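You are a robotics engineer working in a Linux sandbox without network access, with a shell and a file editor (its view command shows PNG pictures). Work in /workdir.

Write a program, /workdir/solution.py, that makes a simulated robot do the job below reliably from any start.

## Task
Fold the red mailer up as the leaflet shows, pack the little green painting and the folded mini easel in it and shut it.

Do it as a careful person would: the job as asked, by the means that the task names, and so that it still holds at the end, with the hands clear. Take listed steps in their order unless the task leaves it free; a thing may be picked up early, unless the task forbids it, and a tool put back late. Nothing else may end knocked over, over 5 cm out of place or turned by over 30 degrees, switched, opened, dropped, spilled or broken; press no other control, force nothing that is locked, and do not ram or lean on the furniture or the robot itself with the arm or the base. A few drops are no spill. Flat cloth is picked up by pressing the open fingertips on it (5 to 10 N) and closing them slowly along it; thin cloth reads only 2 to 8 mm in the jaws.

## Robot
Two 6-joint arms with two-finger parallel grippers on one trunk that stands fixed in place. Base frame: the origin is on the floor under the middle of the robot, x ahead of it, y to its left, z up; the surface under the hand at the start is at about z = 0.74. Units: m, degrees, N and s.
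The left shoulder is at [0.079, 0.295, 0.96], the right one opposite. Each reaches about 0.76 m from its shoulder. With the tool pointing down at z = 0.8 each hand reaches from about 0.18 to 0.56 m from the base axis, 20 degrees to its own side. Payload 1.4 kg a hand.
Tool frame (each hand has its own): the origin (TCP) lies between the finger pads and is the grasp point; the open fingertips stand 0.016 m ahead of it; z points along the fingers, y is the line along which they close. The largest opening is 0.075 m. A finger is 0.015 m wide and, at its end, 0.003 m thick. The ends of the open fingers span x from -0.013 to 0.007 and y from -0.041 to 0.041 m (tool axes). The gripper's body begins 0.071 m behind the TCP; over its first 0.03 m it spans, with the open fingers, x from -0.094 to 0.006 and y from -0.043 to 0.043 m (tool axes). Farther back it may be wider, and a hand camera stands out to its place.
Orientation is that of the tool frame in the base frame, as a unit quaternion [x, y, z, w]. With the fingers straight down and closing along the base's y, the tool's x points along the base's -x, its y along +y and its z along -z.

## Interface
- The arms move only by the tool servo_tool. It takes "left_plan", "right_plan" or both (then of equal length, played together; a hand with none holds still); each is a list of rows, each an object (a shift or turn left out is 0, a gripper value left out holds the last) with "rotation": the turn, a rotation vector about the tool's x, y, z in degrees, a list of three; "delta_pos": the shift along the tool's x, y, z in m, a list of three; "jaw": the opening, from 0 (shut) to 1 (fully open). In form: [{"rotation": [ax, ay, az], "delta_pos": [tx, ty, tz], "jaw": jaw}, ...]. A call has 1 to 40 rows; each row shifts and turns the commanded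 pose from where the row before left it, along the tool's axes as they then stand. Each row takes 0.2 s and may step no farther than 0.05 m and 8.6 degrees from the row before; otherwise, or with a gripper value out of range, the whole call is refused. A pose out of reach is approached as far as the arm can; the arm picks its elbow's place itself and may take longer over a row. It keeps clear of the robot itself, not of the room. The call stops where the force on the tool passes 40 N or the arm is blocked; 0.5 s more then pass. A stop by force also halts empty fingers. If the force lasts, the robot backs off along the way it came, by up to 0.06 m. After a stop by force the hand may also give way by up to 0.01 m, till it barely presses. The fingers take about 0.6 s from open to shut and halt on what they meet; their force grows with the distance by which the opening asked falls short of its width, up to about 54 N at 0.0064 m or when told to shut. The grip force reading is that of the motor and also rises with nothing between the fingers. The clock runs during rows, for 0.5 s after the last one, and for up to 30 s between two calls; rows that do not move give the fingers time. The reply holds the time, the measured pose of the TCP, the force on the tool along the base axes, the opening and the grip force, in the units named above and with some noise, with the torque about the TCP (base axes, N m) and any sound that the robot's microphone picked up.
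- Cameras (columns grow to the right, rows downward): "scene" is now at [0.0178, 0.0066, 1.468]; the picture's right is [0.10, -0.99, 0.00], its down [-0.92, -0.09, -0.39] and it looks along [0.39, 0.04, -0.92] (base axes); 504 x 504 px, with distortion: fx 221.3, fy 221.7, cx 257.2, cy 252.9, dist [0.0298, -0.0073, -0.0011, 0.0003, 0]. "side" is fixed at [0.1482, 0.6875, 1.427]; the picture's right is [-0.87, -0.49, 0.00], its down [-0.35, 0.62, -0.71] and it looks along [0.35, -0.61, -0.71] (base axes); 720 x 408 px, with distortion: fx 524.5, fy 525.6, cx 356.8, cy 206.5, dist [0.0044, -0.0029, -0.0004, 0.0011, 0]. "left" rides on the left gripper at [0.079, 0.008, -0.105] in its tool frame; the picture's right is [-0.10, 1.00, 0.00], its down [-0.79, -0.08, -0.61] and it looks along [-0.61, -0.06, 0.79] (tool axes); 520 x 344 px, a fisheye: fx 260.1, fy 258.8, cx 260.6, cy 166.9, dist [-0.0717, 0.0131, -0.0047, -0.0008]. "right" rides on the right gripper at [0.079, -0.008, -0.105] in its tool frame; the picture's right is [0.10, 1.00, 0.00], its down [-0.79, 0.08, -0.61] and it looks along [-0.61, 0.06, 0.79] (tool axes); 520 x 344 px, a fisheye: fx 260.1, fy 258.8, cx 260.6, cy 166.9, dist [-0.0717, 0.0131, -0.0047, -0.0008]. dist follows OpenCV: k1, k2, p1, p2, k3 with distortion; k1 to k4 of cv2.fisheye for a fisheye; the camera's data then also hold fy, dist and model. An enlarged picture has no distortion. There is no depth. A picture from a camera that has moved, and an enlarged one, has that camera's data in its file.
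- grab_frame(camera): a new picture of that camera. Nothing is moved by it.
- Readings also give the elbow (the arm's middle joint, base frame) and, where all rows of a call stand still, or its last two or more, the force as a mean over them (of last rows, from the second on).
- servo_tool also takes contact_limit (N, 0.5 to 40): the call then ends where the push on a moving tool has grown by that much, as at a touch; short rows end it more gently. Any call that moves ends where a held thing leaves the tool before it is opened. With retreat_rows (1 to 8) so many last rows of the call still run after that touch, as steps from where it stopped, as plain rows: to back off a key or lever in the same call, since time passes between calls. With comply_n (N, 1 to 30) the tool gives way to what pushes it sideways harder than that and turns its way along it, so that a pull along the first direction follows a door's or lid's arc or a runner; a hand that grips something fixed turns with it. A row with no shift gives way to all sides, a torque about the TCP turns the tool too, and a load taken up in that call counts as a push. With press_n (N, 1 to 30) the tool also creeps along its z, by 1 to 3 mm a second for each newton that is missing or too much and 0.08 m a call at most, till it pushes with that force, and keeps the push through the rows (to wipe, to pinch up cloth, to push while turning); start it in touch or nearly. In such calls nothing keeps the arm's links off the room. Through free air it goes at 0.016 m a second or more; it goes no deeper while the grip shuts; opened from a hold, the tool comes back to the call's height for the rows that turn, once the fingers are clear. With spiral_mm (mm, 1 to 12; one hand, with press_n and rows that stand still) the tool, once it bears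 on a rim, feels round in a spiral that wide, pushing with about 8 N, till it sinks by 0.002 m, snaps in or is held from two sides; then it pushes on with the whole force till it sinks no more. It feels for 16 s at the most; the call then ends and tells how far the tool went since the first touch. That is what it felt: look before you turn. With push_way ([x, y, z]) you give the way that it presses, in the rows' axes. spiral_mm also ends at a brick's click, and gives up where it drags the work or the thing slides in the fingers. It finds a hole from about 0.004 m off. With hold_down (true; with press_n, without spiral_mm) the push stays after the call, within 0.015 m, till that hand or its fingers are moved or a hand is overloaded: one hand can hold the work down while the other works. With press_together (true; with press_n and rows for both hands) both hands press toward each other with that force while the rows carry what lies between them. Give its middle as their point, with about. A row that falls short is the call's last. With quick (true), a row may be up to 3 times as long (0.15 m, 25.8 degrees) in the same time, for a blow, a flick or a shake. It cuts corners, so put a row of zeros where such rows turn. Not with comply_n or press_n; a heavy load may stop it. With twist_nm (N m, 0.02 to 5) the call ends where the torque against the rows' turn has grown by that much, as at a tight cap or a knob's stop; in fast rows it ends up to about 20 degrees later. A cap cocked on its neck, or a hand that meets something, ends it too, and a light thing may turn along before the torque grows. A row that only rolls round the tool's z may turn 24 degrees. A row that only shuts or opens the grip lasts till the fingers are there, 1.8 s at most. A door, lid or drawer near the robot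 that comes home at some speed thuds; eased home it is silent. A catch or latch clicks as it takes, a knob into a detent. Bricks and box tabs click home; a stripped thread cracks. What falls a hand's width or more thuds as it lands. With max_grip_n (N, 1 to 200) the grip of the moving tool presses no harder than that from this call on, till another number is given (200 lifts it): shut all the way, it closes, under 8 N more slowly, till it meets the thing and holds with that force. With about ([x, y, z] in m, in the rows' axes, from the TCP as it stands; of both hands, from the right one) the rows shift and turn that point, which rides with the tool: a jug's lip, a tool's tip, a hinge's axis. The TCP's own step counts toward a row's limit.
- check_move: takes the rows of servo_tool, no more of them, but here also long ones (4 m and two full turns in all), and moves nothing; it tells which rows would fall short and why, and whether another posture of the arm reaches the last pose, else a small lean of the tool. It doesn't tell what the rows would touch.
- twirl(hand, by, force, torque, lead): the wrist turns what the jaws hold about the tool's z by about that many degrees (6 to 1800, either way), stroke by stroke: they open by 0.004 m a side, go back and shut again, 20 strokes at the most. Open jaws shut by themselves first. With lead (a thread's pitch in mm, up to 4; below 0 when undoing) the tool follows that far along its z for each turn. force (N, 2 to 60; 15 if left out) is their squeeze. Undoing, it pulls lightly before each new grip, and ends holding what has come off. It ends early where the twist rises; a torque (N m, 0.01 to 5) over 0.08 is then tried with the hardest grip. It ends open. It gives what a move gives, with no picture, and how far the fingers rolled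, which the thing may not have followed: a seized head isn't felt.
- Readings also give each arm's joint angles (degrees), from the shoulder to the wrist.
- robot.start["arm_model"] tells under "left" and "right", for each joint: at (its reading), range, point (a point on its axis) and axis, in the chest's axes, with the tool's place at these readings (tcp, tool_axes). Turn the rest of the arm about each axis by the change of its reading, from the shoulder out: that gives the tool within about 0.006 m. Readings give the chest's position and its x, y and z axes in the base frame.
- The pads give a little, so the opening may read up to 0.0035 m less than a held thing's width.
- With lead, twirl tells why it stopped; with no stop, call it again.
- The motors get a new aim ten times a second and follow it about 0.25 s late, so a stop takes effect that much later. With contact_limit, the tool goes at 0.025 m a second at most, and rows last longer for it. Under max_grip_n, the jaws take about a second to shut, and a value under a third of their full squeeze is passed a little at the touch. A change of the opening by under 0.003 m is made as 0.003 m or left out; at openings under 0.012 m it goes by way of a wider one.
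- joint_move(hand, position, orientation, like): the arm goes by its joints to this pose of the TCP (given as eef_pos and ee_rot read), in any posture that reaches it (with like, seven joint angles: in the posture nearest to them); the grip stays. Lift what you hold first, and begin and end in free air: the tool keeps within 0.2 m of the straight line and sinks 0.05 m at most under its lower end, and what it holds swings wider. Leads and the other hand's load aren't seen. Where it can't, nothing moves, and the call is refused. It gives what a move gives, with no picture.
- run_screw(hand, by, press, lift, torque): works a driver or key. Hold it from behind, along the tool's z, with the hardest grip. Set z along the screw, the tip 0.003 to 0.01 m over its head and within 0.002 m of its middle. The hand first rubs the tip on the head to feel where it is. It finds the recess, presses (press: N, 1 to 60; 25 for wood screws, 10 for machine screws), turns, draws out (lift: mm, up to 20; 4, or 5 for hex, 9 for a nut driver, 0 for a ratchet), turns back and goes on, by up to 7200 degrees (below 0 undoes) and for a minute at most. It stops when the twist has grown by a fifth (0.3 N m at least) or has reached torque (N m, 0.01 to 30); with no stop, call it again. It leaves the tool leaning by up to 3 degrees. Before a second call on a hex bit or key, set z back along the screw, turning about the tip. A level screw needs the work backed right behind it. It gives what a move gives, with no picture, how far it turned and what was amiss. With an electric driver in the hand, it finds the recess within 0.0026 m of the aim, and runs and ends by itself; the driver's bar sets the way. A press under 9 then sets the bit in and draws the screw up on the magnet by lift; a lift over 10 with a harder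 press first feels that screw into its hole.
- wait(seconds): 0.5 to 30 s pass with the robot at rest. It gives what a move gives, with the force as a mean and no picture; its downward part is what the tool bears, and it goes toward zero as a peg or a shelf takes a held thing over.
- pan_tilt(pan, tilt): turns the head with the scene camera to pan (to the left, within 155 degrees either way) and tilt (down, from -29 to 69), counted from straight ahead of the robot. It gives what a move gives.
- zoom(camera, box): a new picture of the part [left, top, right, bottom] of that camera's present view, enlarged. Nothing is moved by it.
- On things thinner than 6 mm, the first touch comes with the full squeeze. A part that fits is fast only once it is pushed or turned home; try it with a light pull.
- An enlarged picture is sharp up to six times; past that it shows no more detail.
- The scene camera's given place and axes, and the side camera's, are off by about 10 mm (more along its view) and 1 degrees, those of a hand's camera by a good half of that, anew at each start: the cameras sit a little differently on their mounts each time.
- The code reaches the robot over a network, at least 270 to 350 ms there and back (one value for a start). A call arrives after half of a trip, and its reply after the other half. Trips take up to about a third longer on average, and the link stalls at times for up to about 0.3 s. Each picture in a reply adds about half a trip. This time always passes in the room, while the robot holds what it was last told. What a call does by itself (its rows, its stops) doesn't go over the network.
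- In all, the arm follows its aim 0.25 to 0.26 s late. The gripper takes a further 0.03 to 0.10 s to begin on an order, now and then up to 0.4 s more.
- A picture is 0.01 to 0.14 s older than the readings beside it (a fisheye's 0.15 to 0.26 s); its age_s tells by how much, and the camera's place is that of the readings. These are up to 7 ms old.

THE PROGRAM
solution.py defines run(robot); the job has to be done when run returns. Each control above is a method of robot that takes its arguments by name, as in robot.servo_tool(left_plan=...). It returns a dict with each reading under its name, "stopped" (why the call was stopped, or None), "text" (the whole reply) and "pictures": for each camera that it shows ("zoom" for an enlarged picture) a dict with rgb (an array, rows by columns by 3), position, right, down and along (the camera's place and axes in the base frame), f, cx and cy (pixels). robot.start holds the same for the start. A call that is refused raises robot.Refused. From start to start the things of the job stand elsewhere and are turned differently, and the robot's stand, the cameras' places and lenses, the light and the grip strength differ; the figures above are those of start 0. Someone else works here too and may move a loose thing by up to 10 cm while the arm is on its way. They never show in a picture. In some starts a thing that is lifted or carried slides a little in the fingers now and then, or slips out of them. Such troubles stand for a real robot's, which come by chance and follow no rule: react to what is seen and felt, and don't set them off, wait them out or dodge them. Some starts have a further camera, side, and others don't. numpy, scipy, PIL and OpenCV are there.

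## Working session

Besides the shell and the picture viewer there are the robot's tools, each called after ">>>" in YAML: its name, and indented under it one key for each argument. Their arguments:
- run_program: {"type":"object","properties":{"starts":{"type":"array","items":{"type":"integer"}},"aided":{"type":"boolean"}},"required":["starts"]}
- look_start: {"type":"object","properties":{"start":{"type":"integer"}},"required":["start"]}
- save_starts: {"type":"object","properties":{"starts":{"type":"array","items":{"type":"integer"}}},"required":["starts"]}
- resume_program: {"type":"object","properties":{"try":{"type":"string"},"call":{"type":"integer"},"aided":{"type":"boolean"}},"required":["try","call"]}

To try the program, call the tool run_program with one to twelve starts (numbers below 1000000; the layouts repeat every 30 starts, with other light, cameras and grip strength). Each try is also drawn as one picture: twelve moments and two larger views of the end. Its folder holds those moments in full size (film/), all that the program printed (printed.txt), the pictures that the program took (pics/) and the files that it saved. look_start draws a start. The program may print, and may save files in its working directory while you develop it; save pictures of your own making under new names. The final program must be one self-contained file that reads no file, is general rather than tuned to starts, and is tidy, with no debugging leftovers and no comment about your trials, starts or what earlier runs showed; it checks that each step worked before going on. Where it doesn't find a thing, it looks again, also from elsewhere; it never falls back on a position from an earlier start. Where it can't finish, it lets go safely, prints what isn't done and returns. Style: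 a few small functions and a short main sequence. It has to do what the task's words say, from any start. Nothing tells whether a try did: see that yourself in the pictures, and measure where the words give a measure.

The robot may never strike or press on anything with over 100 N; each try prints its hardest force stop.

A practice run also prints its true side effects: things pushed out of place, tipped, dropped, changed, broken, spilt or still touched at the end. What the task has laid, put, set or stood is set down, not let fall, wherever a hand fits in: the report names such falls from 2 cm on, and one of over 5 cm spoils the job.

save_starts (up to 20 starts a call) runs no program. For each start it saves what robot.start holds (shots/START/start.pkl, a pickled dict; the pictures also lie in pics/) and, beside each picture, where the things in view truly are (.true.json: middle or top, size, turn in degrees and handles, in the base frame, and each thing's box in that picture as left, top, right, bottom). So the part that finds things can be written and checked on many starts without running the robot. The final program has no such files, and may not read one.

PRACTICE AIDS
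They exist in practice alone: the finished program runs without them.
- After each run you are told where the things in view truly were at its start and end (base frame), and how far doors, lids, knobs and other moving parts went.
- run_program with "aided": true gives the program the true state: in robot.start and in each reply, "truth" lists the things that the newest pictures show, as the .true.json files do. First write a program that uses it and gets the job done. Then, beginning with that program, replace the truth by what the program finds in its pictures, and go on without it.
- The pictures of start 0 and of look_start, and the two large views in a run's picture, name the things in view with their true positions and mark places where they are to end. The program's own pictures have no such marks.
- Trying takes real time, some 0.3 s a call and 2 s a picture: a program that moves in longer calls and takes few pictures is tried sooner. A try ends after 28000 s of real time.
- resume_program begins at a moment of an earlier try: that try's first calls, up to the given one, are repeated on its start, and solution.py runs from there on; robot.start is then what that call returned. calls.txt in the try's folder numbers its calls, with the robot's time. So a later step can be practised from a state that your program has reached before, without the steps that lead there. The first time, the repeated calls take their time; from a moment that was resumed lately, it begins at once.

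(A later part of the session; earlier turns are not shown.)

```bash
cd /workdir && wc -l src/*.py && cat src/a_geo.py src/b_arm.py
```

```text
   88 src/a_geo.py
  165 src/b_arm.py
   61 src/c_model.py
  126 src/d_rig.py
   49 src/e_cam.py
  200 src/f_track.py
   56 src/g_items.py
  107 src/h_survey.py
  149 src/i_goods.py
   84 src/j_drag.py
  161 src/k_crease.py
  208 src/l_tray.py
  176 src/m_lid.py
   84 src/n_main.py
 1714 total
"""Fold the red mailer, pack the painting and the easel in it and shut it.

Lengths are in millimetres and angles in degrees. The mailer's own frame has its origin
under the middle of its base: u runs to its right wall, v to its lid and z up. Hand
motions are written for the right hand in that frame and mirrored for the left one.
"""
import re
from dataclasses import dataclass, replace
from functools import partial
from itertools import product

import cv2
import numpy as np
from scipy.optimize import least_squares
from scipy.spatial import ConvexHull
from scipy.spatial.transform import Rotation

UP = np.array([0.0, 0.0, 1.0])


class Failed(Exception):
    """A step could not be done."""


def require(condition, complaint):
    if not condition:
        raise Failed(complaint)


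# ---------------------------------------------------------------- geometry

def unit(v):
    v = np.asarray(v, float)
    return v / np.linalg.norm(v, axis=-1, keepdims=True).clip(1e-12)


def cos(a):
    return np.cos(np.radians(a))


def sin(a):
    return np.sin(np.radians(a))


def wrap(a, period=360):
    return (a + period / 2) % period - period / 2


def ramp(x, none, full):
    return np.clip((x - none) / (full - none), 0, 1)


def spin(w):
    """Rotation matrix of a rotation vector in degrees."""
    return cv2.Rodrigues(np.radians(np.asarray(w, float)))[0]


def unspin(R):
    return Rotation.from_matrix(R).as_rotvec(degrees=True)


def pose(R=np.eye(3), p=(0, 0, 0)):
    T = np.eye(4)
    T[:3, :3], T[:3, 3] = R, p
    return T


def planar(x, y, yaw, z=0.0):
    return pose(spin(UP * yaw), (x, y, z))


def inverse(T):
    return pose(T[:3, :3].T, -T[:3, :3].T @ T[:3, 3])


def apply(T, points):
    return np.asarray(points, float) @ T[:3, :3].T + T[:3, 3]


def axes(z, x):
    """Right-handed axes with this z, and x as near to the given one as it can be."""
    z, x = unit(z), np.asarray(x, float)
    x = unit(x - z * (x @ z))
    return np.stack([x, np.cross(z, x), z], 1)


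def yaw_of(T):
    return np.degrees(np.arctan2(T[1, 0], T[0, 0]))
# ---------------------------------------------------------------- arms

JOINTS = [0, 1, 3, 4, 5, 6]
STIFFNESS = np.radians([450e3, 330e3, 330e3, 20e3, 18e3, 10e3])    # N mm per degree
FRICTION_LAG = np.array([0.0, 0.25, 0.25, 0.5, 0.5, 0.8])
TIP = np.array([0.0, 0.0, 16.0])
FULL_GAP = 75.0
STAND_EDGE = np.array([150.0, 790.0])


@dataclass
class Goal:
    """A place for the point between the fingertips, and a force to exert at `contact` (tool axes, from there)."""
    at: np.ndarray
    R: np.ndarray
    push: np.ndarray
    gap: float
    contact: tuple = (0, 0, 0)

    def moved(self, T):
        return replace(self, at=apply(T, self.at), R=T[:3, :3] @ self.R, push=T[:3, :3] @ self.push)

    def shifted(self, by):
        return replace(self, at=self.at + by)

    def pushing(self, force):
        return replace(self, push=force)

    def opened(self, gap):
        return replace(self, gap=gap)

    def raised(self, by):
        return self.shifted(by * UP).pushing(np.zeros(3))

    def backed(self, by):
        return self.shifted(-by * self.R[:, 2]).pushing(np.zeros(3))

    def toward(self, other, t):
        blend = {name: (1 - t) * np.array(getattr(self, name)) + t * np.array(getattr(other, name))
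                 for name in ("at", "push", "gap", "contact")}
        return Goal(R=self.R @ spin(t * unspin(self.R.T @ other.R)), **blend)


def goal(at, z=(0, 0, -1), x=(0, -1, 0), push=(0, 0, 0), gap=0.0, point=(0, 0, 0)):
    """Fingers along z, camera toward x, and `point` (tool axes, from the tips) at `at`."""
    R = axes(z, x)
    return Goal(np.asarray(at, float) - R @ np.asarray(point, float), R, np.asarray(push, float), gap, point)


class Arm:
    """Kinematics of one arm, and what is known of the errors in its readings."""

    def __init__(self, name, start):
        model = start["arm_model"][name]
        chest = pose(np.array(start["chest axes"]).T, np.array(start["chest position"]) * 1000)
        self.name, self.side = name, 1 if name == "right" else -1
        self.zero = np.array(model["at"])[JOINTS]
        self.limits = np.array(model["range"])[JOINTS].T
        self.points = apply(chest, np.array(model["point"])[JOINTS] * 1000)
        self.axes = unit(np.array(model["axis"])[JOINTS]) @ chest[:3, :3].T
        tool = Rotation.from_matrix(np.array(model["tool_axes"]).T).as_matrix()
        self.tool = chest @ pose(tool, np.array(model["tcp"]) * 1000)
        self.offsets, self.shift, self.lag, self.effort = np.zeros(6), np.zeros(3), np.zeros(6), 1.0
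        self.read(start)
        self.anchor()
        self.mount = self.given_mount = inverse(self.reading) @ View(start["pictures"][name]).pose

    def bearing(self, point):
        x, y = point[:2] - self.points[0][:2]
        return np.degrees(np.arctan2(y, x))

    def chain(self, q):
        """Tool pose, joint axes and joint points at the joint angles q."""
        R, p, joint_axes, joint_points = np.eye(3), np.zeros(3), [], []
        for axis, point, angle in zip(self.axes, self.points, q - self.zero):
            joint_axes.append(R @ axis)
            joint_points.append(R @ point + p)
            turn = spin(axis * angle)
            p, R = p + R @ (point - turn @ point), R @ turn
        return pose(R, p) @ self.tool, np.array(joint_axes), np.array(joint_points)

    def solve(self, target, q):
        """Joint angles for a tool pose, from the guess q, and whether they reach it."""
        for _ in range(40):
            T, joint_axes, joint_points = self.chain(q)
            miss = np.r_[target[:3, 3] - T[:3, 3], 3 * unspin(target[:3, :3] @ T[:3, :3].T)]
            if np.abs(miss).max() < 0.03:
                break
            J = np.vstack([np.radians(np.cross(joint_axes, T[:3, 3] - joint_points)).T, 3 * joint_axes.T])
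            step = np.linalg.solve(J.T @ J + 0.003 * np.eye(6), J.T @ miss)
            q = np.clip(q + step * min(1, 20 / np.abs(step).max()), *self.limits)
        return q, np.linalg.norm(miss) < 1

    def posture(self, g, guess=(0, 40, 100, 45, 90, 0)):
        """True joint angles that put the fingers at a goal in the base frame."""
        return self.solve(pose(g.R, g.at - g.R @ TIP - self.shift), np.array(guess, float))

    def reaches(self, *goals, bend=37):
        """Whether the arm gets there with its elbow neither straight nor folded, and its camera clear of the robot's stand."""
        for q, reached in map(self.posture, goals):
            clearance = np.linalg.norm(((self.chain(q)[0] @ self.mount)[[0, 2], 3] - STAND_EDGE).clip(0))
            if not reached or np.abs(q - self.limits).min() < 5 or not bend < q[2] < 147 or clearance < 65:
                return False
        return True

    def read(self, reply):
        R = Rotation.from_quat(reply[self.name + "_ee_rot"]).as_matrix()
        self.reading = pose(R, np.array(reply[self.name + "_eef_pos"]) * 1000)
        self.q = self.solve(self.reading, np.array(reply[self.name + "_joint angles"])[JOINTS])[0]
        self.gap = reply[self.name + "_finger_gap"] * 1000
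        self.force, self.moment = np.array(reply[self.name + "_force"]), np.array(reply[self.name + "_moment"]) * 1000

    def true_pose(self, q=None):
        return pose(p=self.shift) @ self.chain((self.q if q is None else q) + self.offsets)[0]

    def anchor(self, gap=FULL_GAP):
        """Take the measured pose as the commanded one, as the robot does after a stop."""
        T = self.true_pose()
        self.command, self.aimed, self.adrift = self.reading, self.q + self.offsets, True
        self.goal = Goal(apply(T, TIP), T[:3, :3], np.zeros(3), gap)

    def row(self, g):
        """The servo row to a nearby goal, allowing for the joints' give and friction."""
        q, reached = self.posture(g, self.aimed)
        if not reached:
            raise Failed(f"the {self.name} hand cannot reach {g.at.round()}")
        T, joint_axes, joint_points = self.chain(q)
        torque = np.cross(joint_axes, apply(T, TIP + g.contact) - joint_points) @ g.push * self.effort
        self.lag = np.clip(self.lag + 2 * (q - self.aimed), -FRICTION_LAG, FRICTION_LAG)
        sent = np.clip(q + torque / STIFFNESS + self.lag - self.offsets, self.limits[0] + 0.5, self.limits[1] - 0.5)
        command = self.chain(sent)[0]
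        step = inverse(self.command) @ command
        self.command, self.aimed, self.goal = command, q, g
        return {"delta_pos": (step[:3, 3] / 1000).tolist(), "rotation": unspin(step[:3, :3]).tolist(),
                "jaw": float(np.clip(g.gap / FULL_GAP, 0, 1))}

    def nearest(self, g, guess):
        """The goal itself, or the nearest to it that the arm can reach."""
        T = pose(p=self.shift) @ self.chain(np.clip(self.posture(g, guess)[0], *(self.limits + [[2], [-2]])))[0]
        return replace(g, at=apply(T, TIP), R=T[:3, :3])

    def detour(self, first, last):
        """Goals from one to another through free air, with the wrist turning the way that it can."""
        start = self.posture(first, self.aimed)[0]
        end, reached = self.posture(last)
        if not reached:
            raise Failed(f"the {self.name} hand cannot reach {last.at.round()}")
        goals = []
        for t in np.linspace(0, 1, 9)[1:-1]:
            q = start + t * (end - start)
            goals.append(self.nearest(replace(first.toward(last, t), R=self.chain(q)[0][:3, :3]), q))
        return goals + [last]

    def path(self, goals, pace):
        """Goals no farther apart than `pace` along straight lines through the given ones."""
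        path, last = [], self.goal
        for g in goals:
            turn = np.linalg.norm(unspin(last.R.T @ g.R))
            length = np.linalg.norm(g.at - last.at) + 1.5 * np.linalg.norm(g.push - last.push)
            n = int(max(length / pace, turn / min(5.5, pace / 2), abs(g.gap - last.gap) / min(20, 2 * pace))) + 1
            path += [last.toward(g, (i + 1) / n) for i in range(n)]
            last = g
        return path
```

```bash
cd /workdir && cat src/c_model.py src/d_rig.py src/k_crease.py
```

```text
# ---------------------------------------------------------------- the mailer

CARD = 2.8
BLANK_MIDDLE = np.array([0.0, 54.0, 0.0])
GYRATION = 145.0


@dataclass
class Panel:
    """A flat part of the blank: its outline, and the crease that joins it to its parent."""
    parent: str
    pivot: tuple
    outward: tuple
    outline: np.ndarray


def blank_panels():
    def both_halves(half):
        half = np.array(half, float)
        return np.vstack([half, half[::-1] * [-1, 1]])

    ear = np.array([(85, 59.5), (134, 59.5), (137, 63), (137, 98), (112, 112), (85, 113.5)])
    wing = np.array([(77.5, 117), (92, 122), (106, 134), (117, 148), (127, 165), (127, 201), (77.5, 218)])
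    flap = [(72.5, 225), (72.5, 256), (70.8, 264.4), (66.1, 271.6), (58.9, 276.3), (50.5, 278)]
    panels = {
        "base": Panel("", (0, 0), (0, 0), both_halves([(88.2, -56.5), (88.2, 56.5)])),
        "front": Panel("base", (0, -56.5), (0, -1), both_halves([(4, -105.8), (9, -110), (10.5, -115.5), (85, -115.5), (85, -56.5)])),
        "back": Panel("base", (0, 56.5), (0, 1), both_halves([(85, 56.5), (85, 115.7)])),
        "lid": Panel("back", (0, 115.7), (0, 1), both_halves([(77.5, 115.7), (77.5, 225)])),
        "flap": Panel("lid", (0, 225), (0, 1), both_halves(flap)),
    }
    for side, s in (("right", 1), ("left", -1)):
        for name, parent, crease, outline in (
                ("front ear", "front", 85, ear[::-1] * [1, -1]),
                ("back ear", "back", 85, ear),
                ("wing", "lid", 77.5, wing),
                ("outer", "base", 88.2, [(88.2, -57.3), (147.2, -57.3), (147.2, 57.3), (88.2, 57.3)]),
                ("top", side + " outer", 147.2, [(147.2, -53.5), (154, -53.5), (154, 53.5), (147.2, 53.5)]),
                ("inner", side + " top", 154, [(154, -53.5), (210.5, -50.5), (210.5, 50.5), (154, 53.5)])):
            panels[f"{side} {name}"] = Panel(parent, (s * crease, 0), (s, 0), (np.array(outline) * [s, 1])[::s])
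    return panels


PANELS = blank_panels()
CREASES = list(PANELS)[1:]


def hinged(pivot, outward, angle):
    R, pivot = spin(np.array([outward[1], -outward[0], 0]) * angle), np.array([*pivot, CARD / 2])
    return pose(R, pivot - R @ pivot)


def folded(angles):
    """For each panel, the transform from the flat blank to its place at these crease angles.

    The angle of the base tells how far the whole has rocked over onto its back wall."""
    places = {"base": hinged(PANELS["back"].pivot, (0, -1), angles.get("base", 0))}
    for name in CREASES:
        panel = PANELS[name]
        places[name] = places[panel.parent] @ hinged(panel.pivot, panel.outward, angles[name])
    return places
# ---------------------------------------------------------------- moving

FORCE_CEILING = 30.0


def mirrored(g, side):
    flip, swap = np.array([side, 1, 1]), np.array([1, side, 1])
    return Goal(g.at * flip, g.R * flip[:, None] * swap, g.push * flip, g.gap, g.contact * swap)


class Rig:
    """The robot, and what is known of the mailer: its frame `box` and its crease angles."""

    def __init__(self, robot):
        self.robot = robot
        self.right, self.left = self.arms = [Arm(name, robot.start) for name in ("right", "left")]
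        self.box, self.angles = np.eye(4), dict.fromkeys(CREASES, 0.0)
        self.head, self.correction, self.tints = robot.start["pictures"]["scene"], np.eye(4), {}
        self.heard, self.near, self.far, self.worked, self.left_at = "", 0, 0, set(), {}

    def other(self, arm):
        return self.left if arm is self.right else self.right

    def take(self, reply):
        for arm in self.arms:
            arm.read(reply)
        self.heard += reply["text"]
        return reply

    def send(self, paths):
        """Play one call's worth of goals, and return why the robot stopped, if it did."""
        before = {arm: vars(arm).copy() for arm in paths}
        try:
            rows = {arm.name + "_plan": [arm.row(g) for g in path] for arm, path in paths.items()}
            reply = self.take(self.robot.servo_tool(**rows))
        except (Failed, self.robot.Refused) as error:
            for arm, state in before.items():
                vars(arm).update(state)
            raise Failed(str(error)) from error
        for arm in paths:
            arm.adrift |= "out of reach" in reply["text"]
        short = max(map(float, re.findall(r"short by (\d+\.\d+) m", reply["text"])), default=0)
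        return reply["stopped"] or ("a hand cannot get where it should" if short > 0.012 else None)

    def play(self, plans, pace, rest=0, patience=4):
        """Take the arms through their goals (base frame) together, then stand for `rest` rows."""
        paths = {arm: arm.path(goals, pace) for arm, goals in plans.items()}
        length = max(map(len, paths.values())) + rest
        paths = {arm: path + path[-1:] * (length - len(path)) for arm, path in paths.items()}
        for first in range(0, length, 40):
            stop = self.send({arm: path[first:first + 40] for arm, path in paths.items()})
            if stop:
                row = min(first + min(map(int, re.findall(r"row (\d+)", stop)), default=1), length) - 1
                self.regain({arm: paths[arm][row] if arm in paths else arm.goal for arm in self.arms}, stop, patience)
                self.play({arm: path[row:] for arm, path in paths.items()}, pace, 0, patience - 1)
                return

    def regain(self, goals, stop, patience):
        """Take up the pushes that a stop has ended, more gently, unless a hand has run into something."""
        for arm, g in goals.items():
            arm.anchor(g.gap)
            arm.effort *= 0.8 if "force" in stop and arm.name in stop else 1
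        pressing = any(arm.name in stop and np.linalg.norm(g.push) > 5 for arm, g in goals.items())
        require(patience and (pressing or "held thing" in stop), stop)
        self.play({arm: [g] for arm, g in goals.items()}, 12, patience=patience - 1)

    def grip(self, arm, gap, force=200):
        """Move the jaws alone; they keep to this squeeze till the next such call."""
        self.take(self.robot.servo_tool(**{arm.name + "_plan": [{"jaw": gap / FULL_GAP}]}, max_grip_n=force))
        arm.goal = arm.goal.opened(gap)

    def placed(self, arm, goals):
        return [mirrored(g, arm.side).moved(self.box) for g in goals]

    def go(self, arm, *goals, pace=10, rest=0):
        self.play({arm: self.placed(arm, goals)}, pace, rest)

    def both(self, plans, pace=10, rest=0):
        self.play({arm: self.placed(arm, goals) for arm, goals in plans.items()}, pace, rest)

    def press(self, arm, g, force, pace=8, rest=0):
        """Bear down at a goal with this force, or with less where the robot's limit is near."""
        self.go(arm, g.pushing(g.push - force / 2 * UP), pace=pace)
        spare = (FORCE_CEILING - np.linalg.norm(arm.force)) / 1.2
        self.go(arm, g.pushing(g.push - min(force, force / 2 + spare) * UP), pace=pace, rest=rest)

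    def travel(self, ends):
        self.fly({arm: self.placed(arm, [g])[0] for arm, g in ends.items()})

    def fly(self, ends, rest=0):
        """Take the arms through free air to these goals (base frame)."""
        self.play({arm: arm.detour(arm.goal, g) for arm, g in ends.items()}, 40, rest)
        for arm in ends:
            if arm.adrift or np.linalg.norm(apply(arm.true_pose(), TIP) - arm.goal.at) > 6:
                self.reset(arm)

    def reset(self, arm):
        """Send the commanded pose outright, since rows only say how it changes."""
        self.take(self.robot.joint_move(
            hand=arm.name, position=(arm.command[:3, 3] / 1000).tolist(), like=np.insert(arm.q, 2, 0).tolist(),
            orientation=Rotation.from_matrix(arm.command[:3, :3]).as_quat().tolist()))
        arm.adrift, arm.effort = False, 1.0

    def aim(self, arm):
        """The arm's present goal, in the terms that `go` takes."""
        return mirrored(arm.goal.moved(inverse(self.box)), arm.side)

    def tip(self, arm, point=(0, 0, 0)):
        """Where the fingertips are measured to be, in the terms that `go` takes."""
        point = TIP + np.multiply(point, [1, arm.side, 1])
        return apply(inverse(self.box) @ arm.true_pose(), point) * [arm.side, 1, 1]

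    def picture(self, camera):
        return self.robot.grab_frame(camera=camera)["pictures"][camera]

    def overhead(self, centre, half):
        """An enlarged view from the head of a square of the table."""
        corners = View(self.head, self.correction).pixels(level_grid(centre, half, half)).reshape(-1, 2)
        corners = corners.clip(0, self.head["rgb"].shape[1::-1])
        reply = self.robot.zoom(camera="scene", box=[*corners.min(0).tolist(), *corners.max(0).tolist()])
        return View(reply["pictures"]["zoom"], self.correction)

    def hand_view(self, arm):
        view = View(self.picture(arm.name))
        view.pose = arm.true_pose() @ arm.mount
        return view


# ---------------------------------------------------------------- creasing the blank

U, V = np.eye(3)[:2]
FRONT, BACK = -1, 1
ENDS = {FRONT: "front", BACK: "back"}


def on(panel, point, **angles):
    """Where a point of a panel is at these angles, given by kind of crease."""
    return apply(folded({name: angles.get(name.split()[-1], 0) for name in CREASES})[panel], point)


def outside(panel, spot, off=0, back=90, **angles):
    """A point this far off the outer face of a part of the lid, and the way into that face."""
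    at = on(panel, (*spot, -off), back=back, **angles)
    return at, on(panel, (*spot, 1 - off), back=back, **angles) - at


def rise(rig, *arms):
    """Take the hands up off the mailer and out to its sides."""
    low = [arm for arm in arms if rig.aim(arm).at[2] < 120]
    if low:
        rig.both({arm: [rig.aim(arm).raised(4)] for arm in low}, pace=7)
        rig.both({arm: [rig.aim(arm).raised(124 - rig.aim(arm).at[2])] for arm in low}, pace=40)
    rig.travel({arm: goal((225, -30, 170), (-0.3, 0, -1), gap=arm.goal.gap) for arm in arms})


def pin(rig, arm, g):
    rig.travel({arm: g.raised(100)})
    rig.go(arm, g.raised(20), pace=40)
    rig.go(arm, g.raised(3), pace=8)
    rig.press(arm, g, 21)


def hold_down(rig, arm, u, v, tilt=0):
    """Pin the blank to the table, with the wrist leant out of the other hand's way."""
    pin(rig, arm, goal((u, v, 2), (-0.65, tilt, -1), U))


def hold_floor(rig, arm):
    """Pin the base between the standing walls."""
    pin(rig, arm, goal((40, -8, 2), (-0.35, 0.55, -1)))


def lever(crease, along, tilt, angle, radius, lean, inward=0, onward=0, lift=0):
    """Shut fingers with their flat against a panel that stands at `angle` on its crease."""
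    pivot, flat = np.array([*PANELS[crease].pivot, lift]), np.array([*PANELS[crease].outward, 0])
    axis = -U if crease == "front" else V
    out, ahead = flat * cos(angle) + UP * sin(angle), UP * cos(angle) - flat * sin(angle)
    at = pivot + along * axis + radius * out + 2 * (flat * cos(lean) - UP * sin(lean))
    return goal(at, tilt * axis - flat * sin(lean) - UP * cos(lean), -axis, onward * ahead - inward * out)


def pry(rig, arm, at, r):
    """Lift a flat panel's edge off the table by the friction of the fingers pushed against it."""
    g = at(0, r + 6, -5)
    rig.go(arm, g.raised(90), g.raised(20), pace=40)
    rig.go(arm, g.raised(5), g.pushing(-7 * UP), at(0, r, -5, 13, -7), pace=5)
    rig.go(arm, *[at(a, r, -5 - 0.4 * a, 10, 1) for a in range(5, 51, 5)], pace=8)
    rig.go(arm, at(45, r + 15, -8), at(15, r + 15, 10), pace=15)
    rise(rig, *rig.arms)


def curl_side(rig, arm):
    """Bend the end of a side wall up far enough for a finger to get under it."""
    keep_in_reach(rig)
    hold_down(rig, rig.other(arm), 45, 15)
    pry(rig, arm, partial(lever, "right inner", 0, 0), 56.5)
    confirm(rig, {arm.name + " inner": 13}, 0.55)


def curl_front(rig):
    keep_in_reach(rig, FRONT_REACH)
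    hold_down(rig, rig.left, -10, 22, -0.2)
    pry(rig, rig.right, partial(lever, "front", -26, 0.75), 59)
    confirm(rig, {"front": 20}, 0.5)


def curl_wing(rig):
    keep_in_reach(rig)
    hold_down(rig, rig.left, 25, 165, 0.7)
    pry(rig, rig.right, partial(lever, "right wing", 176, 0.6), 49.5)
    confirm(rig, {"right wing": 20}, 0.5)


def lift_back(rig):
    """Swing the back wall up by the lid's wing; it springs halfway back."""
    def at(angle, gap=0, back=0):
        way = spin(U * angle) @ axes((-cos(38), -0.45 * sin(angle) + 0.2 * cos(angle), -sin(38)), -V)
        spot = on("right wing", (104, 180, 0), back=angle, wing=36 - gap * 1.6)
        return goal(spot, way[:, 2], way[:, 0], gap=gap, point=(0, -gap / 2, 0)).shifted(back * U)

    arm = rig.right
    keep_in_reach(rig)
    hold_down(rig, rig.left, 30, -5)
    rig.travel({arm: at(0, 20, 45).raised(80)})
    rig.go(arm, at(0, 20, 45).raised(15), pace=30)
    rig.go(arm, at(0, 20, 45), at(0, 20, 2), at(0), pace=7, rest=2)
    require(1 < arm.gap < 6, "the lid's wing is not between the fingers")
    rig.go(arm, *map(at, range(10, 91, 10)), pace=15)
    note(rig, 'lifted')
    rig.go(arm, *map(at, range(80, 39, -10)), at(40).opened(20), at(40).opened(20).backed(45), pace=15)
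    rise(rig, *rig.arms)
    confirm(rig, {"back": 35}, 0.7)


def stand_back(rig):
    """Lay the back wall right over, so that it springs back to stand upright."""
    def at(angle, force=0, u=40):
        point, inward = outside("lid", (u, 200), 7, back=angle)
        pitch = np.interp(angle, (50, 130), (15, 40))
        return goal(point, (-cos(pitch), 0.3 * ramp(angle, 90, 0), -sin(pitch)), push=force * inward)

    arm, first = rig.right, rig.angles["back"] - 18
    keep_in_reach(rig)
    pin(rig, rig.left, goal((128, -20, 2), (-1, 0.2, -1)))
    rig.travel({arm: at(first, u=160)})
    rig.go(arm, at(first), *[at(a, 2 * ramp(a, 40, 80)) for a in np.linspace(first + 15, 172, 14)], at(172, 3), pace=18, rest=2)
    note(rig, 'over')
    rig.go(arm, *map(at, range(160, 69, -15)), at(70, u=160), pace=25)
    rise(rig, *rig.arms)
    confirm(rig, {"back": 92}, 0.94)


def stand_front(rig):
    """Lay the front wall right over, so that it springs back to stand upright."""
    arm, at = rig.right, partial(lever, "front", -25, 0.45)
    keep_in_reach(rig, FRONT_REACH)
    hold_down(rig, rig.left, 40, 30)
    rig.travel({arm: at(3, 70, 35).raised(90)})
    rig.go(arm, at(3, 70, 35).raised(15), pace=30)
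    over = [at(a, 48, 35, onward=5 * ramp(a, 20, 60), lift=a / 35) for a in range(20, 181, 20)]
    rig.go(arm, at(3, 70, 35), at(5, 50, 35), *over, at(180, 48, 35, onward=9, lift=5), pace=12, rest=2)
    note(rig, 'over')
    rig.go(arm, *[at(a, 48, 35, lift=5) for a in range(160, 59, -25)], pace=25)
    rise(rig, *rig.arms)
    confirm(rig, {"front": 92}, 0.85)


def by_ear(end, angle, force=0):
    """Shut fingers behind an ear of a standing wall."""
    out, ahead = U * cos(angle) - end * V * sin(angle), -U * sin(angle) - end * V * cos(angle)
    first, last = ((-1.2, 0, -1), (-0.4, 0.9, -1)) if end == BACK else ((-0.8, 0.2, -1), (-0.4, 0.2, -1))
    z = np.add(first, ramp(angle, 30, 170) * np.subtract(last, first))
    return goal((85, 56.5 * end, 20) + 38 * out - 6 * ahead, z, push=force * ahead)


def fold_ear(rig, arm, end):
    """Lay an ear right against its wall, so that it springs back to stand square."""
    at = partial(by_ear, end)
    keep_in_reach(rig)
    hold_floor(rig, rig.other(arm))
    rig.travel({arm: at(-15).shifted(45 * U).raised(70)})
    rig.go(arm, at(-15).shifted(45 * U), at(-15), pace=25)
    rig.go(arm, *[at(a, 2) for a in range(0, 181, 20)], at(180, 4).shifted(10 * end * V), pace=12, rest=2)
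    note(rig, 'over')
    rig.go(arm, *map(at, range(160, 59, -25)), at(60).backed(70), pace=25)
    rise(rig, *rig.arms)
    confirm(rig, {f"{arm.name} {ENDS[end]} ear": 91}, 0.85)
```

```bash
cd /workdir && cat src/l_tray.py src/n_main.py; cat tmp/src_104/k_crease.py
```

```text
# ---------------------------------------------------------------- putting up the tray

def front_grip(angle, gap, height=32):
    slant = max(angle, 78)
    return goal(on("front", (48, -56.5 - height, CARD / 2), front=angle), (-0.5, cos(slant), -sin(slant)), U, gap=gap)


def pinch_front(rig, arm):
    """Stand the front wall up between the fingers, and hold the mailer by it."""
    g = front_grip(rig.angles["front"], 40, 42).shifted(-5 * V)
    rig.go(arm, g.raised(90), g.raised(40), pace=40)
    rig.go(arm, g, pace=12)
    rig.go(arm, front_grip(60, 26, 38), front_grip(75, 14, 34), front_grip(88, 8), pace=7)
    rig.go(arm, front_grip(88, 0), front_grip(88, 0).pushing(-10 * UP), rest=2)
    require(1 < arm.gap < 5, "the front wall is not between the fingers")


def let_go_front(rig, arm):
    rig.go(arm, front_grip(88, 0), front_grip(88, 12), rest=2)
    rig.go(arm, front_grip(88, 12, 75), pace=12)
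    rise(rig, arm)


def hold_ears(rig, arm):
    """Draw the back wall up by its ear and bear on both ears of this side, which keeps both walls up."""
    for end in ENDS:
        ready_ear(rig, arm, end)
    at, first = partial(on_ear, BACK, (104, 112.5), 74), rig.angles["back"]
    rig.travel({arm: at(first, off=12).raised(60)})
    rig.go(arm, at(first, off=12), pace=30)
    rig.go(arm, *[at(first + t * (94 - first), 8 + 6 * t, 8.5 * t, roll=-10 * min(1, 2 * t))
                  for t in np.linspace(0, 1, 7)], pace=7)
    for roll in (-5, -3, -1.5, 0, 1.5, 3, 4.5):    # lower the free finger till it takes its share on the front ear
        g = at(90, roll=roll).pushing(-26 * UP - 1.5 * V)
        rig.go(arm, replace(g, contact=np.multiply(g.contact, (1, ramp(roll, 0, -5), 1))), pace=5)
        log('off', rig.box[:3, 0] @ arm.moment / max(arm.force[2], 8), end=' ')
        if rig.box[:3, 0] @ arm.moment <= 5 * arm.force[2]:
            return
    raise Failed("the fingers do not bear on both ears")


def ease_walls(rig, arm):
    """Shift the hand on the ears till the walls stand just short of upright, clear of the side wall's top."""
    for _ in range(5):
        confirm(rig, {"back": 88, "front": 88}, 0.88)
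        excess = rig.angles["back"] - 87.5
        if abs(excess) < 1.5:
            return
        rig.go(arm, rig.aim(arm).shifted(np.clip(excess, -4, 4) * V), pace=3)


def side_grip(z, gap, v=-8, pitch=25):
    return goal((85, v, z), (0, sin(pitch), -cos(pitch)), gap=gap)


def push_ears(rig, arm):
    """Push both ears of this side well in, since one that splays out blocks the side wall."""
    def at(u):
        return goal((u, 0, 24), (-cos(50), 0, -sin(50)), -UP, gap=54)

    rig.travel({arm: at(122).raised(70)})
    rig.go(arm, at(122), pace=25)
    rig.go(arm, at(58).pushing(-3 * U), pace=12, rest=2)
    rig.go(arm, at(110), at(130).raised(75), pace=25)


def straddle(u, z, gap, pitch=25, lean=0):
    """Fingers either side of a side wall, the inner one at (u, z)."""
    along = -sin(lean), sin(pitch) * cos(lean), -cos(pitch) * cos(lean)
    return goal((u, -8, z), along, gap=gap, point=(0, gap / 2 + 1, 0))


def raise_side(rig, arm):
    """Get a finger under a side wall's curled end and swing the whole side upright."""
    def at(angle):
        late = ramp(angle, 35, 90)
        r = 81 + 19 * late
        return straddle(92 + r * cos(angle), r * sin(angle), 50 * late ** 2, 25 * late, 55 - 50 * late)

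    under = [straddle(u, z, 0, 0, 55) for u, z in ((232, 2), (203, 2), (192, 12), (176, 14))]
    rig.travel({arm: under[0].raised(90)})
    rig.go(arm, under[0].raised(20), pace=40)
    rig.go(arm, under[0], *[g.pushing(-2 * U) for g in under[1:]], pace=7)
    rig.go(arm, *[at(a).pushing(2 * (UP * cos(a + 20) - U * sin(a + 20))) for a in range(20, 91, 10)])


def raise_rolled_side(rig, arm):
    """Stand up a side that has been rolled before, and has sprung halfway back."""
    def at(u, pitch):
        return straddle(u - 54, 89, FULL_GAP, pitch, 45)

    rig.travel({arm: at(135, 0).backed(70)})
    rig.go(arm, at(135, 0), pace=20)
    rig.go(arm, at(91, 10).pushing(-2 * U), pace=8)


def rolling(angle):
    """One finger on the inner wall, `angle` past upright, and the other outside the outer wall."""
    r = np.interp(angle, (0, 45, 90, 150), (40, 38, 40, 51))
    u = 88.2 - 6.8 * ramp(angle, 0, 90) - r * sin(angle) + 3 * cos(angle)
    return straddle(u, 60.4 + r * cos(angle) + 3 * sin(angle), 50 if angle <= 90 else 90 - u, 25, 5 * ramp(angle, 165, 120))


def roll_side(rig, arm):
    """Roll the inner wall over the ears, and pinch it to the outer wall."""
    if (arm.name, "side") in rig.worked:
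        raise_rolled_side(rig, arm)
    else:
        push_ears(rig, arm)
        raise_side(rig, arm)
        note(rig, 'raised')
        rig.go(arm, *map(rolling, range(15, 91, 15)), pace=12)
    rig.go(arm, *map(rolling, range(105, 151, 15)), pace=12)
    rig.go(arm, straddle(64, 10, 26), straddle(74, 13, 16), straddle(84, 16, 0), rest=4)
    note(rig, 'rolled')
    require(5 < arm.gap < 13, f"the {arm.name} inner wall does not come down")
    rig.worked.add((arm.name, "side"))


def seat_side(rig, arm):
    """Stroke the pinched side wall down till its tabs click into their slots, and press on its top.

    A front or back wall that leans in is in the way of that, so the other hand shifts them between strokes."""
    other = rig.other(arm)
    held = rig.aim(other)
    for shift, squeeze in ((0, 7), (0, 7), (2, 7), (2, 12), (-4, 7), (-4, 12)):
        rig.both({arm: [side_grip(17, 0).pushing(-(squeeze + 7) * UP)], other: [held.shifted(shift * V)]})
        rig.grip(arm, 0, squeeze)
        rig.go(arm, rig.aim(arm).shifted(-3 * UP), pace=3)
        note(rig, 'stroke')
        rig.go(arm, side_grip(14, 0))
        rig.grip(arm, 12)
        if "click" in rig.heard:
            break
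        rig.go(arm, side_grip(20, 12))
        rig.grip(arm, 0)
    rig.go(arm, side_grip(14, 24), side_grip(75, 24), pace=15)
    require("click" in rig.heard, f"the tabs of the {arm.name} side wall do not click home")
    rig.go(arm, side_grip(75, 4), pace=15, rest=1)
    rig.go(arm, side_grip(65, 4), pace=6)
    rig.press(arm, side_grip(64, 4), 25, pace=6, rest=2)
    rig.go(arm, side_grip(65, 4), side_grip(80, 4), pace=15)


def fold_side(rig, arm):
    parts = [f"{arm.name} {part}" for part in ("outer", "top", "inner", "front ear", "back ear")]
    rig.heard = ""
    roll_side(rig, arm)
    rig.angles.update(zip(parts, (48, 36, 68)))    # where it springs back to unless its tabs hold
    seat_side(rig, arm)
    rig.angles.update(dict.fromkeys(parts, 90))


def hold_side(rig, arm):
    rig.travel({arm: side_grip(85, 26)})
    rig.go(arm, side_grip(25, 26), side_grip(25, 0), side_grip(25, 0).pushing(-8 * UP), pace=12)
    require(5 < arm.gap < 13, f"the {arm.name} side wall is not between the fingers")


def slide_tray(rig, arm, place):
    """Slide the tray over the table by the side wall that the hand holds."""
    held = rig.aim(arm)
    rig.go(arm, held.pushing(-2 * UP))
    rig.box = place
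    rig.go(arm, held.pushing(-2 * UP), held, pace=12)
    look(rig)


def let_go_side(rig, arm):
    rig.grip(arm, 20)
    rig.go(arm, rig.aim(arm).raised(70), pace=15)
    rise(rig, arm)


def fold_first_side(rig):
    """Stand the front and back walls up, and lock them with the right side wall."""
    keep_in_reach(rig)
    hold_down(rig, rig.left, 45, 15)
    pinch_front(rig, rig.right)
    rise(rig, rig.left)
    confirm(rig, {"front": 88})
    hold_ears(rig, rig.left)
    let_go_front(rig, rig.right)
    ease_walls(rig, rig.left)
    fold_side(rig, rig.right)


def fold_second_side(rig):
    hold_side(rig, rig.right)
    rise(rig, rig.left)
    slide_tray(rig, rig.right, pose(p=(0, -105, 0)) @ work_place(rig, REACH))    # clear of what stands on the left
    fold_side(rig, rig.left)
    rise(rig, rig.left)
    slide_tray(rig, rig.right, work_place(rig, REACH))
    let_go_side(rig, rig.right)
    confirm(rig, {"left outer": 90, "right outer": 90}, 0.9)


def straighten_tray(rig, arm):
    """Slide the tray back to its place by the front wall, if it has strayed."""
    if not lies_at(rig, work_place(rig, REACH), 1.6):
        rig.travel({arm: front_grip(90, 30, 110)})
        rig.go(arm, front_grip(90, 30), front_grip(90, 0), pace=12, rest=2)
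        slide_tray(rig, arm, work_place(rig, REACH))
        let_go_front(rig, arm)
        look(rig)


# ---------------------------------------------------------------- the job

def let_go(rig):
    """Set down or release whatever the hands hold, and take them away."""
    for arm in sorted(rig.arms, key=lambda arm: -arm.goal.push[2]):
        g = arm.goal
        if g.gap == 0 and arm.gap > 20:
            set_down(rig, arm, g.raised(TABLE + 4 - g.at[2]))
        elif g.at[2] < TABLE + 100 or np.linalg.norm(g.push):
            rig.play({arm: [arm.nearest(g.raised(3), arm.aimed)]}, 7)
            rig.grip(arm, max(g.gap, 24))
            g = arm.goal.backed(70)
            rig.play({arm: [arm.nearest(g.raised(lift), arm.aimed) for lift in (6, 60)]}, 15)
    park(rig, *rig.arms)


def sprung_back(angles):
    """About where the creases that have been folded come to rest when they are let go."""
    rests = {"lid": 50, "flap": 55, "left wing": 103, "right wing": 103}
    if angles["right outer"] < 80:
        rests.update(front=50, back=38)
    return {name: min(angles[name], rest) for name, rest in rests.items() if angles[name] > 8}


def attempt(rig, step, *args, tries=5):
    """Do a step, which raises Failed unless it has worked; if so, let go, look again and retry."""
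    for _ in range(tries - 1):
        try:
            return step(rig, *args)
        except Failed as complaint:
            print(f"Trying again: {complaint}.")
        let_go(rig)
        look(rig, sprung_back(rig.angles))
    return step(rig, *args)


def make_room(rig):
    find_blank(rig)
    attempt(rig, calibrate_arms)
    survey_table(rig)
    attempt(rig, put_aside, PAINTING, -480)
    attempt(rig, put_aside, EASEL, -390)
    survey_table(rig)
    attempt(rig, drag_blank, work_place(rig, FRONT_REACH))
    attempt(rig, calibrate_arms)


def fold_tray(rig):
    for end in (FRONT, BACK):
        for arm in rig.arms:
            attempt(rig, crease_ear, arm, end)
    for arm in rig.arms:
        attempt(rig, curl_side, arm)
    for end in (BACK, FRONT):
        attempt(rig, crease_wall, rig.right, end)
    attempt(rig, fold_first_side)
    attempt(rig, fold_second_side)


def pack_goods(rig):
    for item in (PAINTING, EASEL):
        attempt(rig, pack, item)


def shut_mailer(rig):
    attempt(rig, shut_lid)


def run(robot):
    rig = Rig(robot)
    undone = ["folding the mailer", "packing the painting and the easel", "shutting the lid"]
    try:
        make_room(rig)
        for stage in (fold_tray, pack_goods, shut_mailer):
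            stage(rig)
            undone.pop(0)
    except Failed as complaint:
        print(f"Not done: {', '.join(undone)}, because {complaint}.")
    try:
        let_go(rig)
    except Failed as complaint:
        print(f"The hands could not be taken away, because {complaint}.")


# ---------------------------------------------------------------- creasing the blank

U, V = np.eye(3)[:2]
FRONT, BACK = -1, 1
ENDS = {FRONT: "front", BACK: "back"}


def on(panel, point, **angles):
    """Where a point of a panel is at these angles, given by kind of crease."""
    return apply(folded({name: angles.get(name.split()[-1], 0) for name in CREASES})[panel], point)


def rise(rig, *arms):
    """Take the hands up off the mailer and out to its sides."""
    low = [arm for arm in arms if rig.aim(arm).at[2] < 120]
    if low:
        rig.both({arm: [rig.aim(arm).raised(4)] for arm in low}, pace=7)
        rig.both({arm: [rig.aim(arm).raised(124 - rig.aim(arm).at[2])] for arm in low}, pace=40)
    rig.travel({arm: goal((225, -30, 170), (-0.3, 0, -1), gap=arm.goal.gap) for arm in arms})


def hold_down(rig, arm, u, v):
    """Pin the blank to the table, with the wrist leant out of the other hand's way."""
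    g = goal((u, v, 2), (-0.65, np.interp(v, (-80, 0, 20, 80), (0.25, 0, 0, 0.7)), -1), U)
    rig.go(arm, g.raised(90), g.raised(20), pace=40)
    rig.go(arm, g.raised(3), pace=8)
    rig.press(arm, g, 21)


def lever(hinge, v, angle, radius, lean, inward=0, onward=0, lift=0):
    """Shut fingers with their flat against a panel that stands at `angle` on a crease along v."""
    out, ahead = U * cos(angle) + UP * sin(angle), UP * cos(angle) - U * sin(angle)
    z = -sin(lean), np.interp(v, (-80, 0, 80), (-0.1, 0, 0.38)), -cos(lean)
    return goal((hinge, v, lift) + radius * out, z, push=onward * ahead - inward * out, point=(0, 2, 0))


def pry(rig, arm, hinge, edge, v):
    """Lift a flat panel's edge off the table by the friction of the fingers pushed against it."""
    at, r = partial(lever, hinge, v), edge - hinge
    g = at(0, r + 6, -5)
    rig.go(arm, g.raised(90), g.raised(20), pace=40)
    rig.go(arm, g.raised(5), g.pushing(-7 * UP), at(0, r, -5, 13, -7), pace=5)
    rig.go(arm, *[at(a, r, -5 - 0.4 * a, 10, 1) for a in range(5, 51, 5)], pace=8)
    rig.go(arm, at(45, r + 15, -8), at(15, r + 15, 10), pace=15)


def crease_ear(rig, arm, end):
    """Lay an ear right over, so that it springs back to stand upright."""
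    v = 78 * end
    at = partial(lever, 85, v)
    keep_in_reach(rig, REACH if end == BACK else FRONT_REACH)
    hold_down(rig, rig.other(arm), 25, v)
    pry(rig, arm, 85, 137, v)
    over = [at(a, 40, 25, lift=a / 35) for a in range(20, 181, 20)]
    rig.go(arm, at(4, 60, 25), at(6, 44, 25), *over, at(180, 40, 25, onward=4, lift=5), pace=12)
    rig.go(arm, *[at(a, 40, 25, lift=5) for a in range(160, 59, -25)], pace=25)
    rise(rig, *rig.arms)
    confirm(rig, {f"{arm.name} {ENDS[end]} ear": 91}, 0.85)


def curl_side(rig, arm):
    """Bend the end of a side wall up far enough for a finger to get under it."""
    keep_in_reach(rig)
    hold_down(rig, rig.other(arm), 45, 15)
    pry(rig, arm, 154, 210.5, 0)
    rise(rig, *rig.arms)
    confirm(rig, {arm.name + " inner": 13}, 0.55)


def on_ear(end, spot, gap, angle, inward=0, onward=0, off=0, roll=0):
    """A finger laid across the edge of an ear whose wall is at `angle`."""
    at = on("right back ear", (*spot, CARD / 2), back=angle, ear=97)
    out, flip, R = unit((at - (0, 56.5, CARD / 2)) * [0, 1, 1]), np.array([1, end, 1]), spin(U * roll)
    pitch, flank = np.interp(angle, (0, 60), (42, 30)), gap / 2 or np.interp(angle, (50, 70), (-5, 5))
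    along, across = (-cos(pitch), 0.3 * (gap > 0), -sin(pitch)), (sin(pitch), 0, -cos(pitch))
    return goal((at + off * out) * flip, R @ along, R @ across, (onward * np.cross(U, out) - inward * out) * flip, gap,
                point=(6, -end * flank, -18))


def ready_ear(rig, arm, end):
    """Bend an ear in again, if it has been borne on before and so may splay out."""
    if (arm.name, end) not in rig.worked:
        rig.worked.add((arm.name, end))
        return
    _, v, z = on("right back ear", (112, 84, 0), back=rig.angles[ENDS[end]], ear=90)
    outside, inside = [goal((u, end * v, z), (-cos(50), 0, -sin(50)), -UP) for u in (120, 52)]
    rig.travel({arm: outside.raised(70)})
    rig.go(arm, outside, pace=25)
    rig.go(arm, inside.pushing(-2 * U), pace=12, rest=2)
    rig.go(arm, outside, outside.raised(70), pace=25)


def crease_wall(rig, arm, end):
    """Stand the front or back wall up by its ear; it springs halfway back."""
    at = partial(on_ear, end, (124, 105), 0)
    keep_in_reach(rig)
    hold_down(rig, rig.other(arm), 30, 0)
    ready_ear(rig, arm, end)
    first = rig.angles[ENDS[end]]
    rig.travel({arm: at(first, off=15).raised(70)})
    rig.go(arm, at(first, off=15), pace=30)
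    rig.go(arm, at(first, 3), *[at(a, 7.2, 4.8 + 0.8 * end) for a in np.linspace(first, 92 + 5 * end, 11)])
    rig.go(arm, *[at(a, 2) for a in (82, 70, 55)], at(42), at(42, off=15), pace=15)
    rise(rig, *rig.arms)
    confirm(rig, {ENDS[end]: 39 - 4 * end})
```

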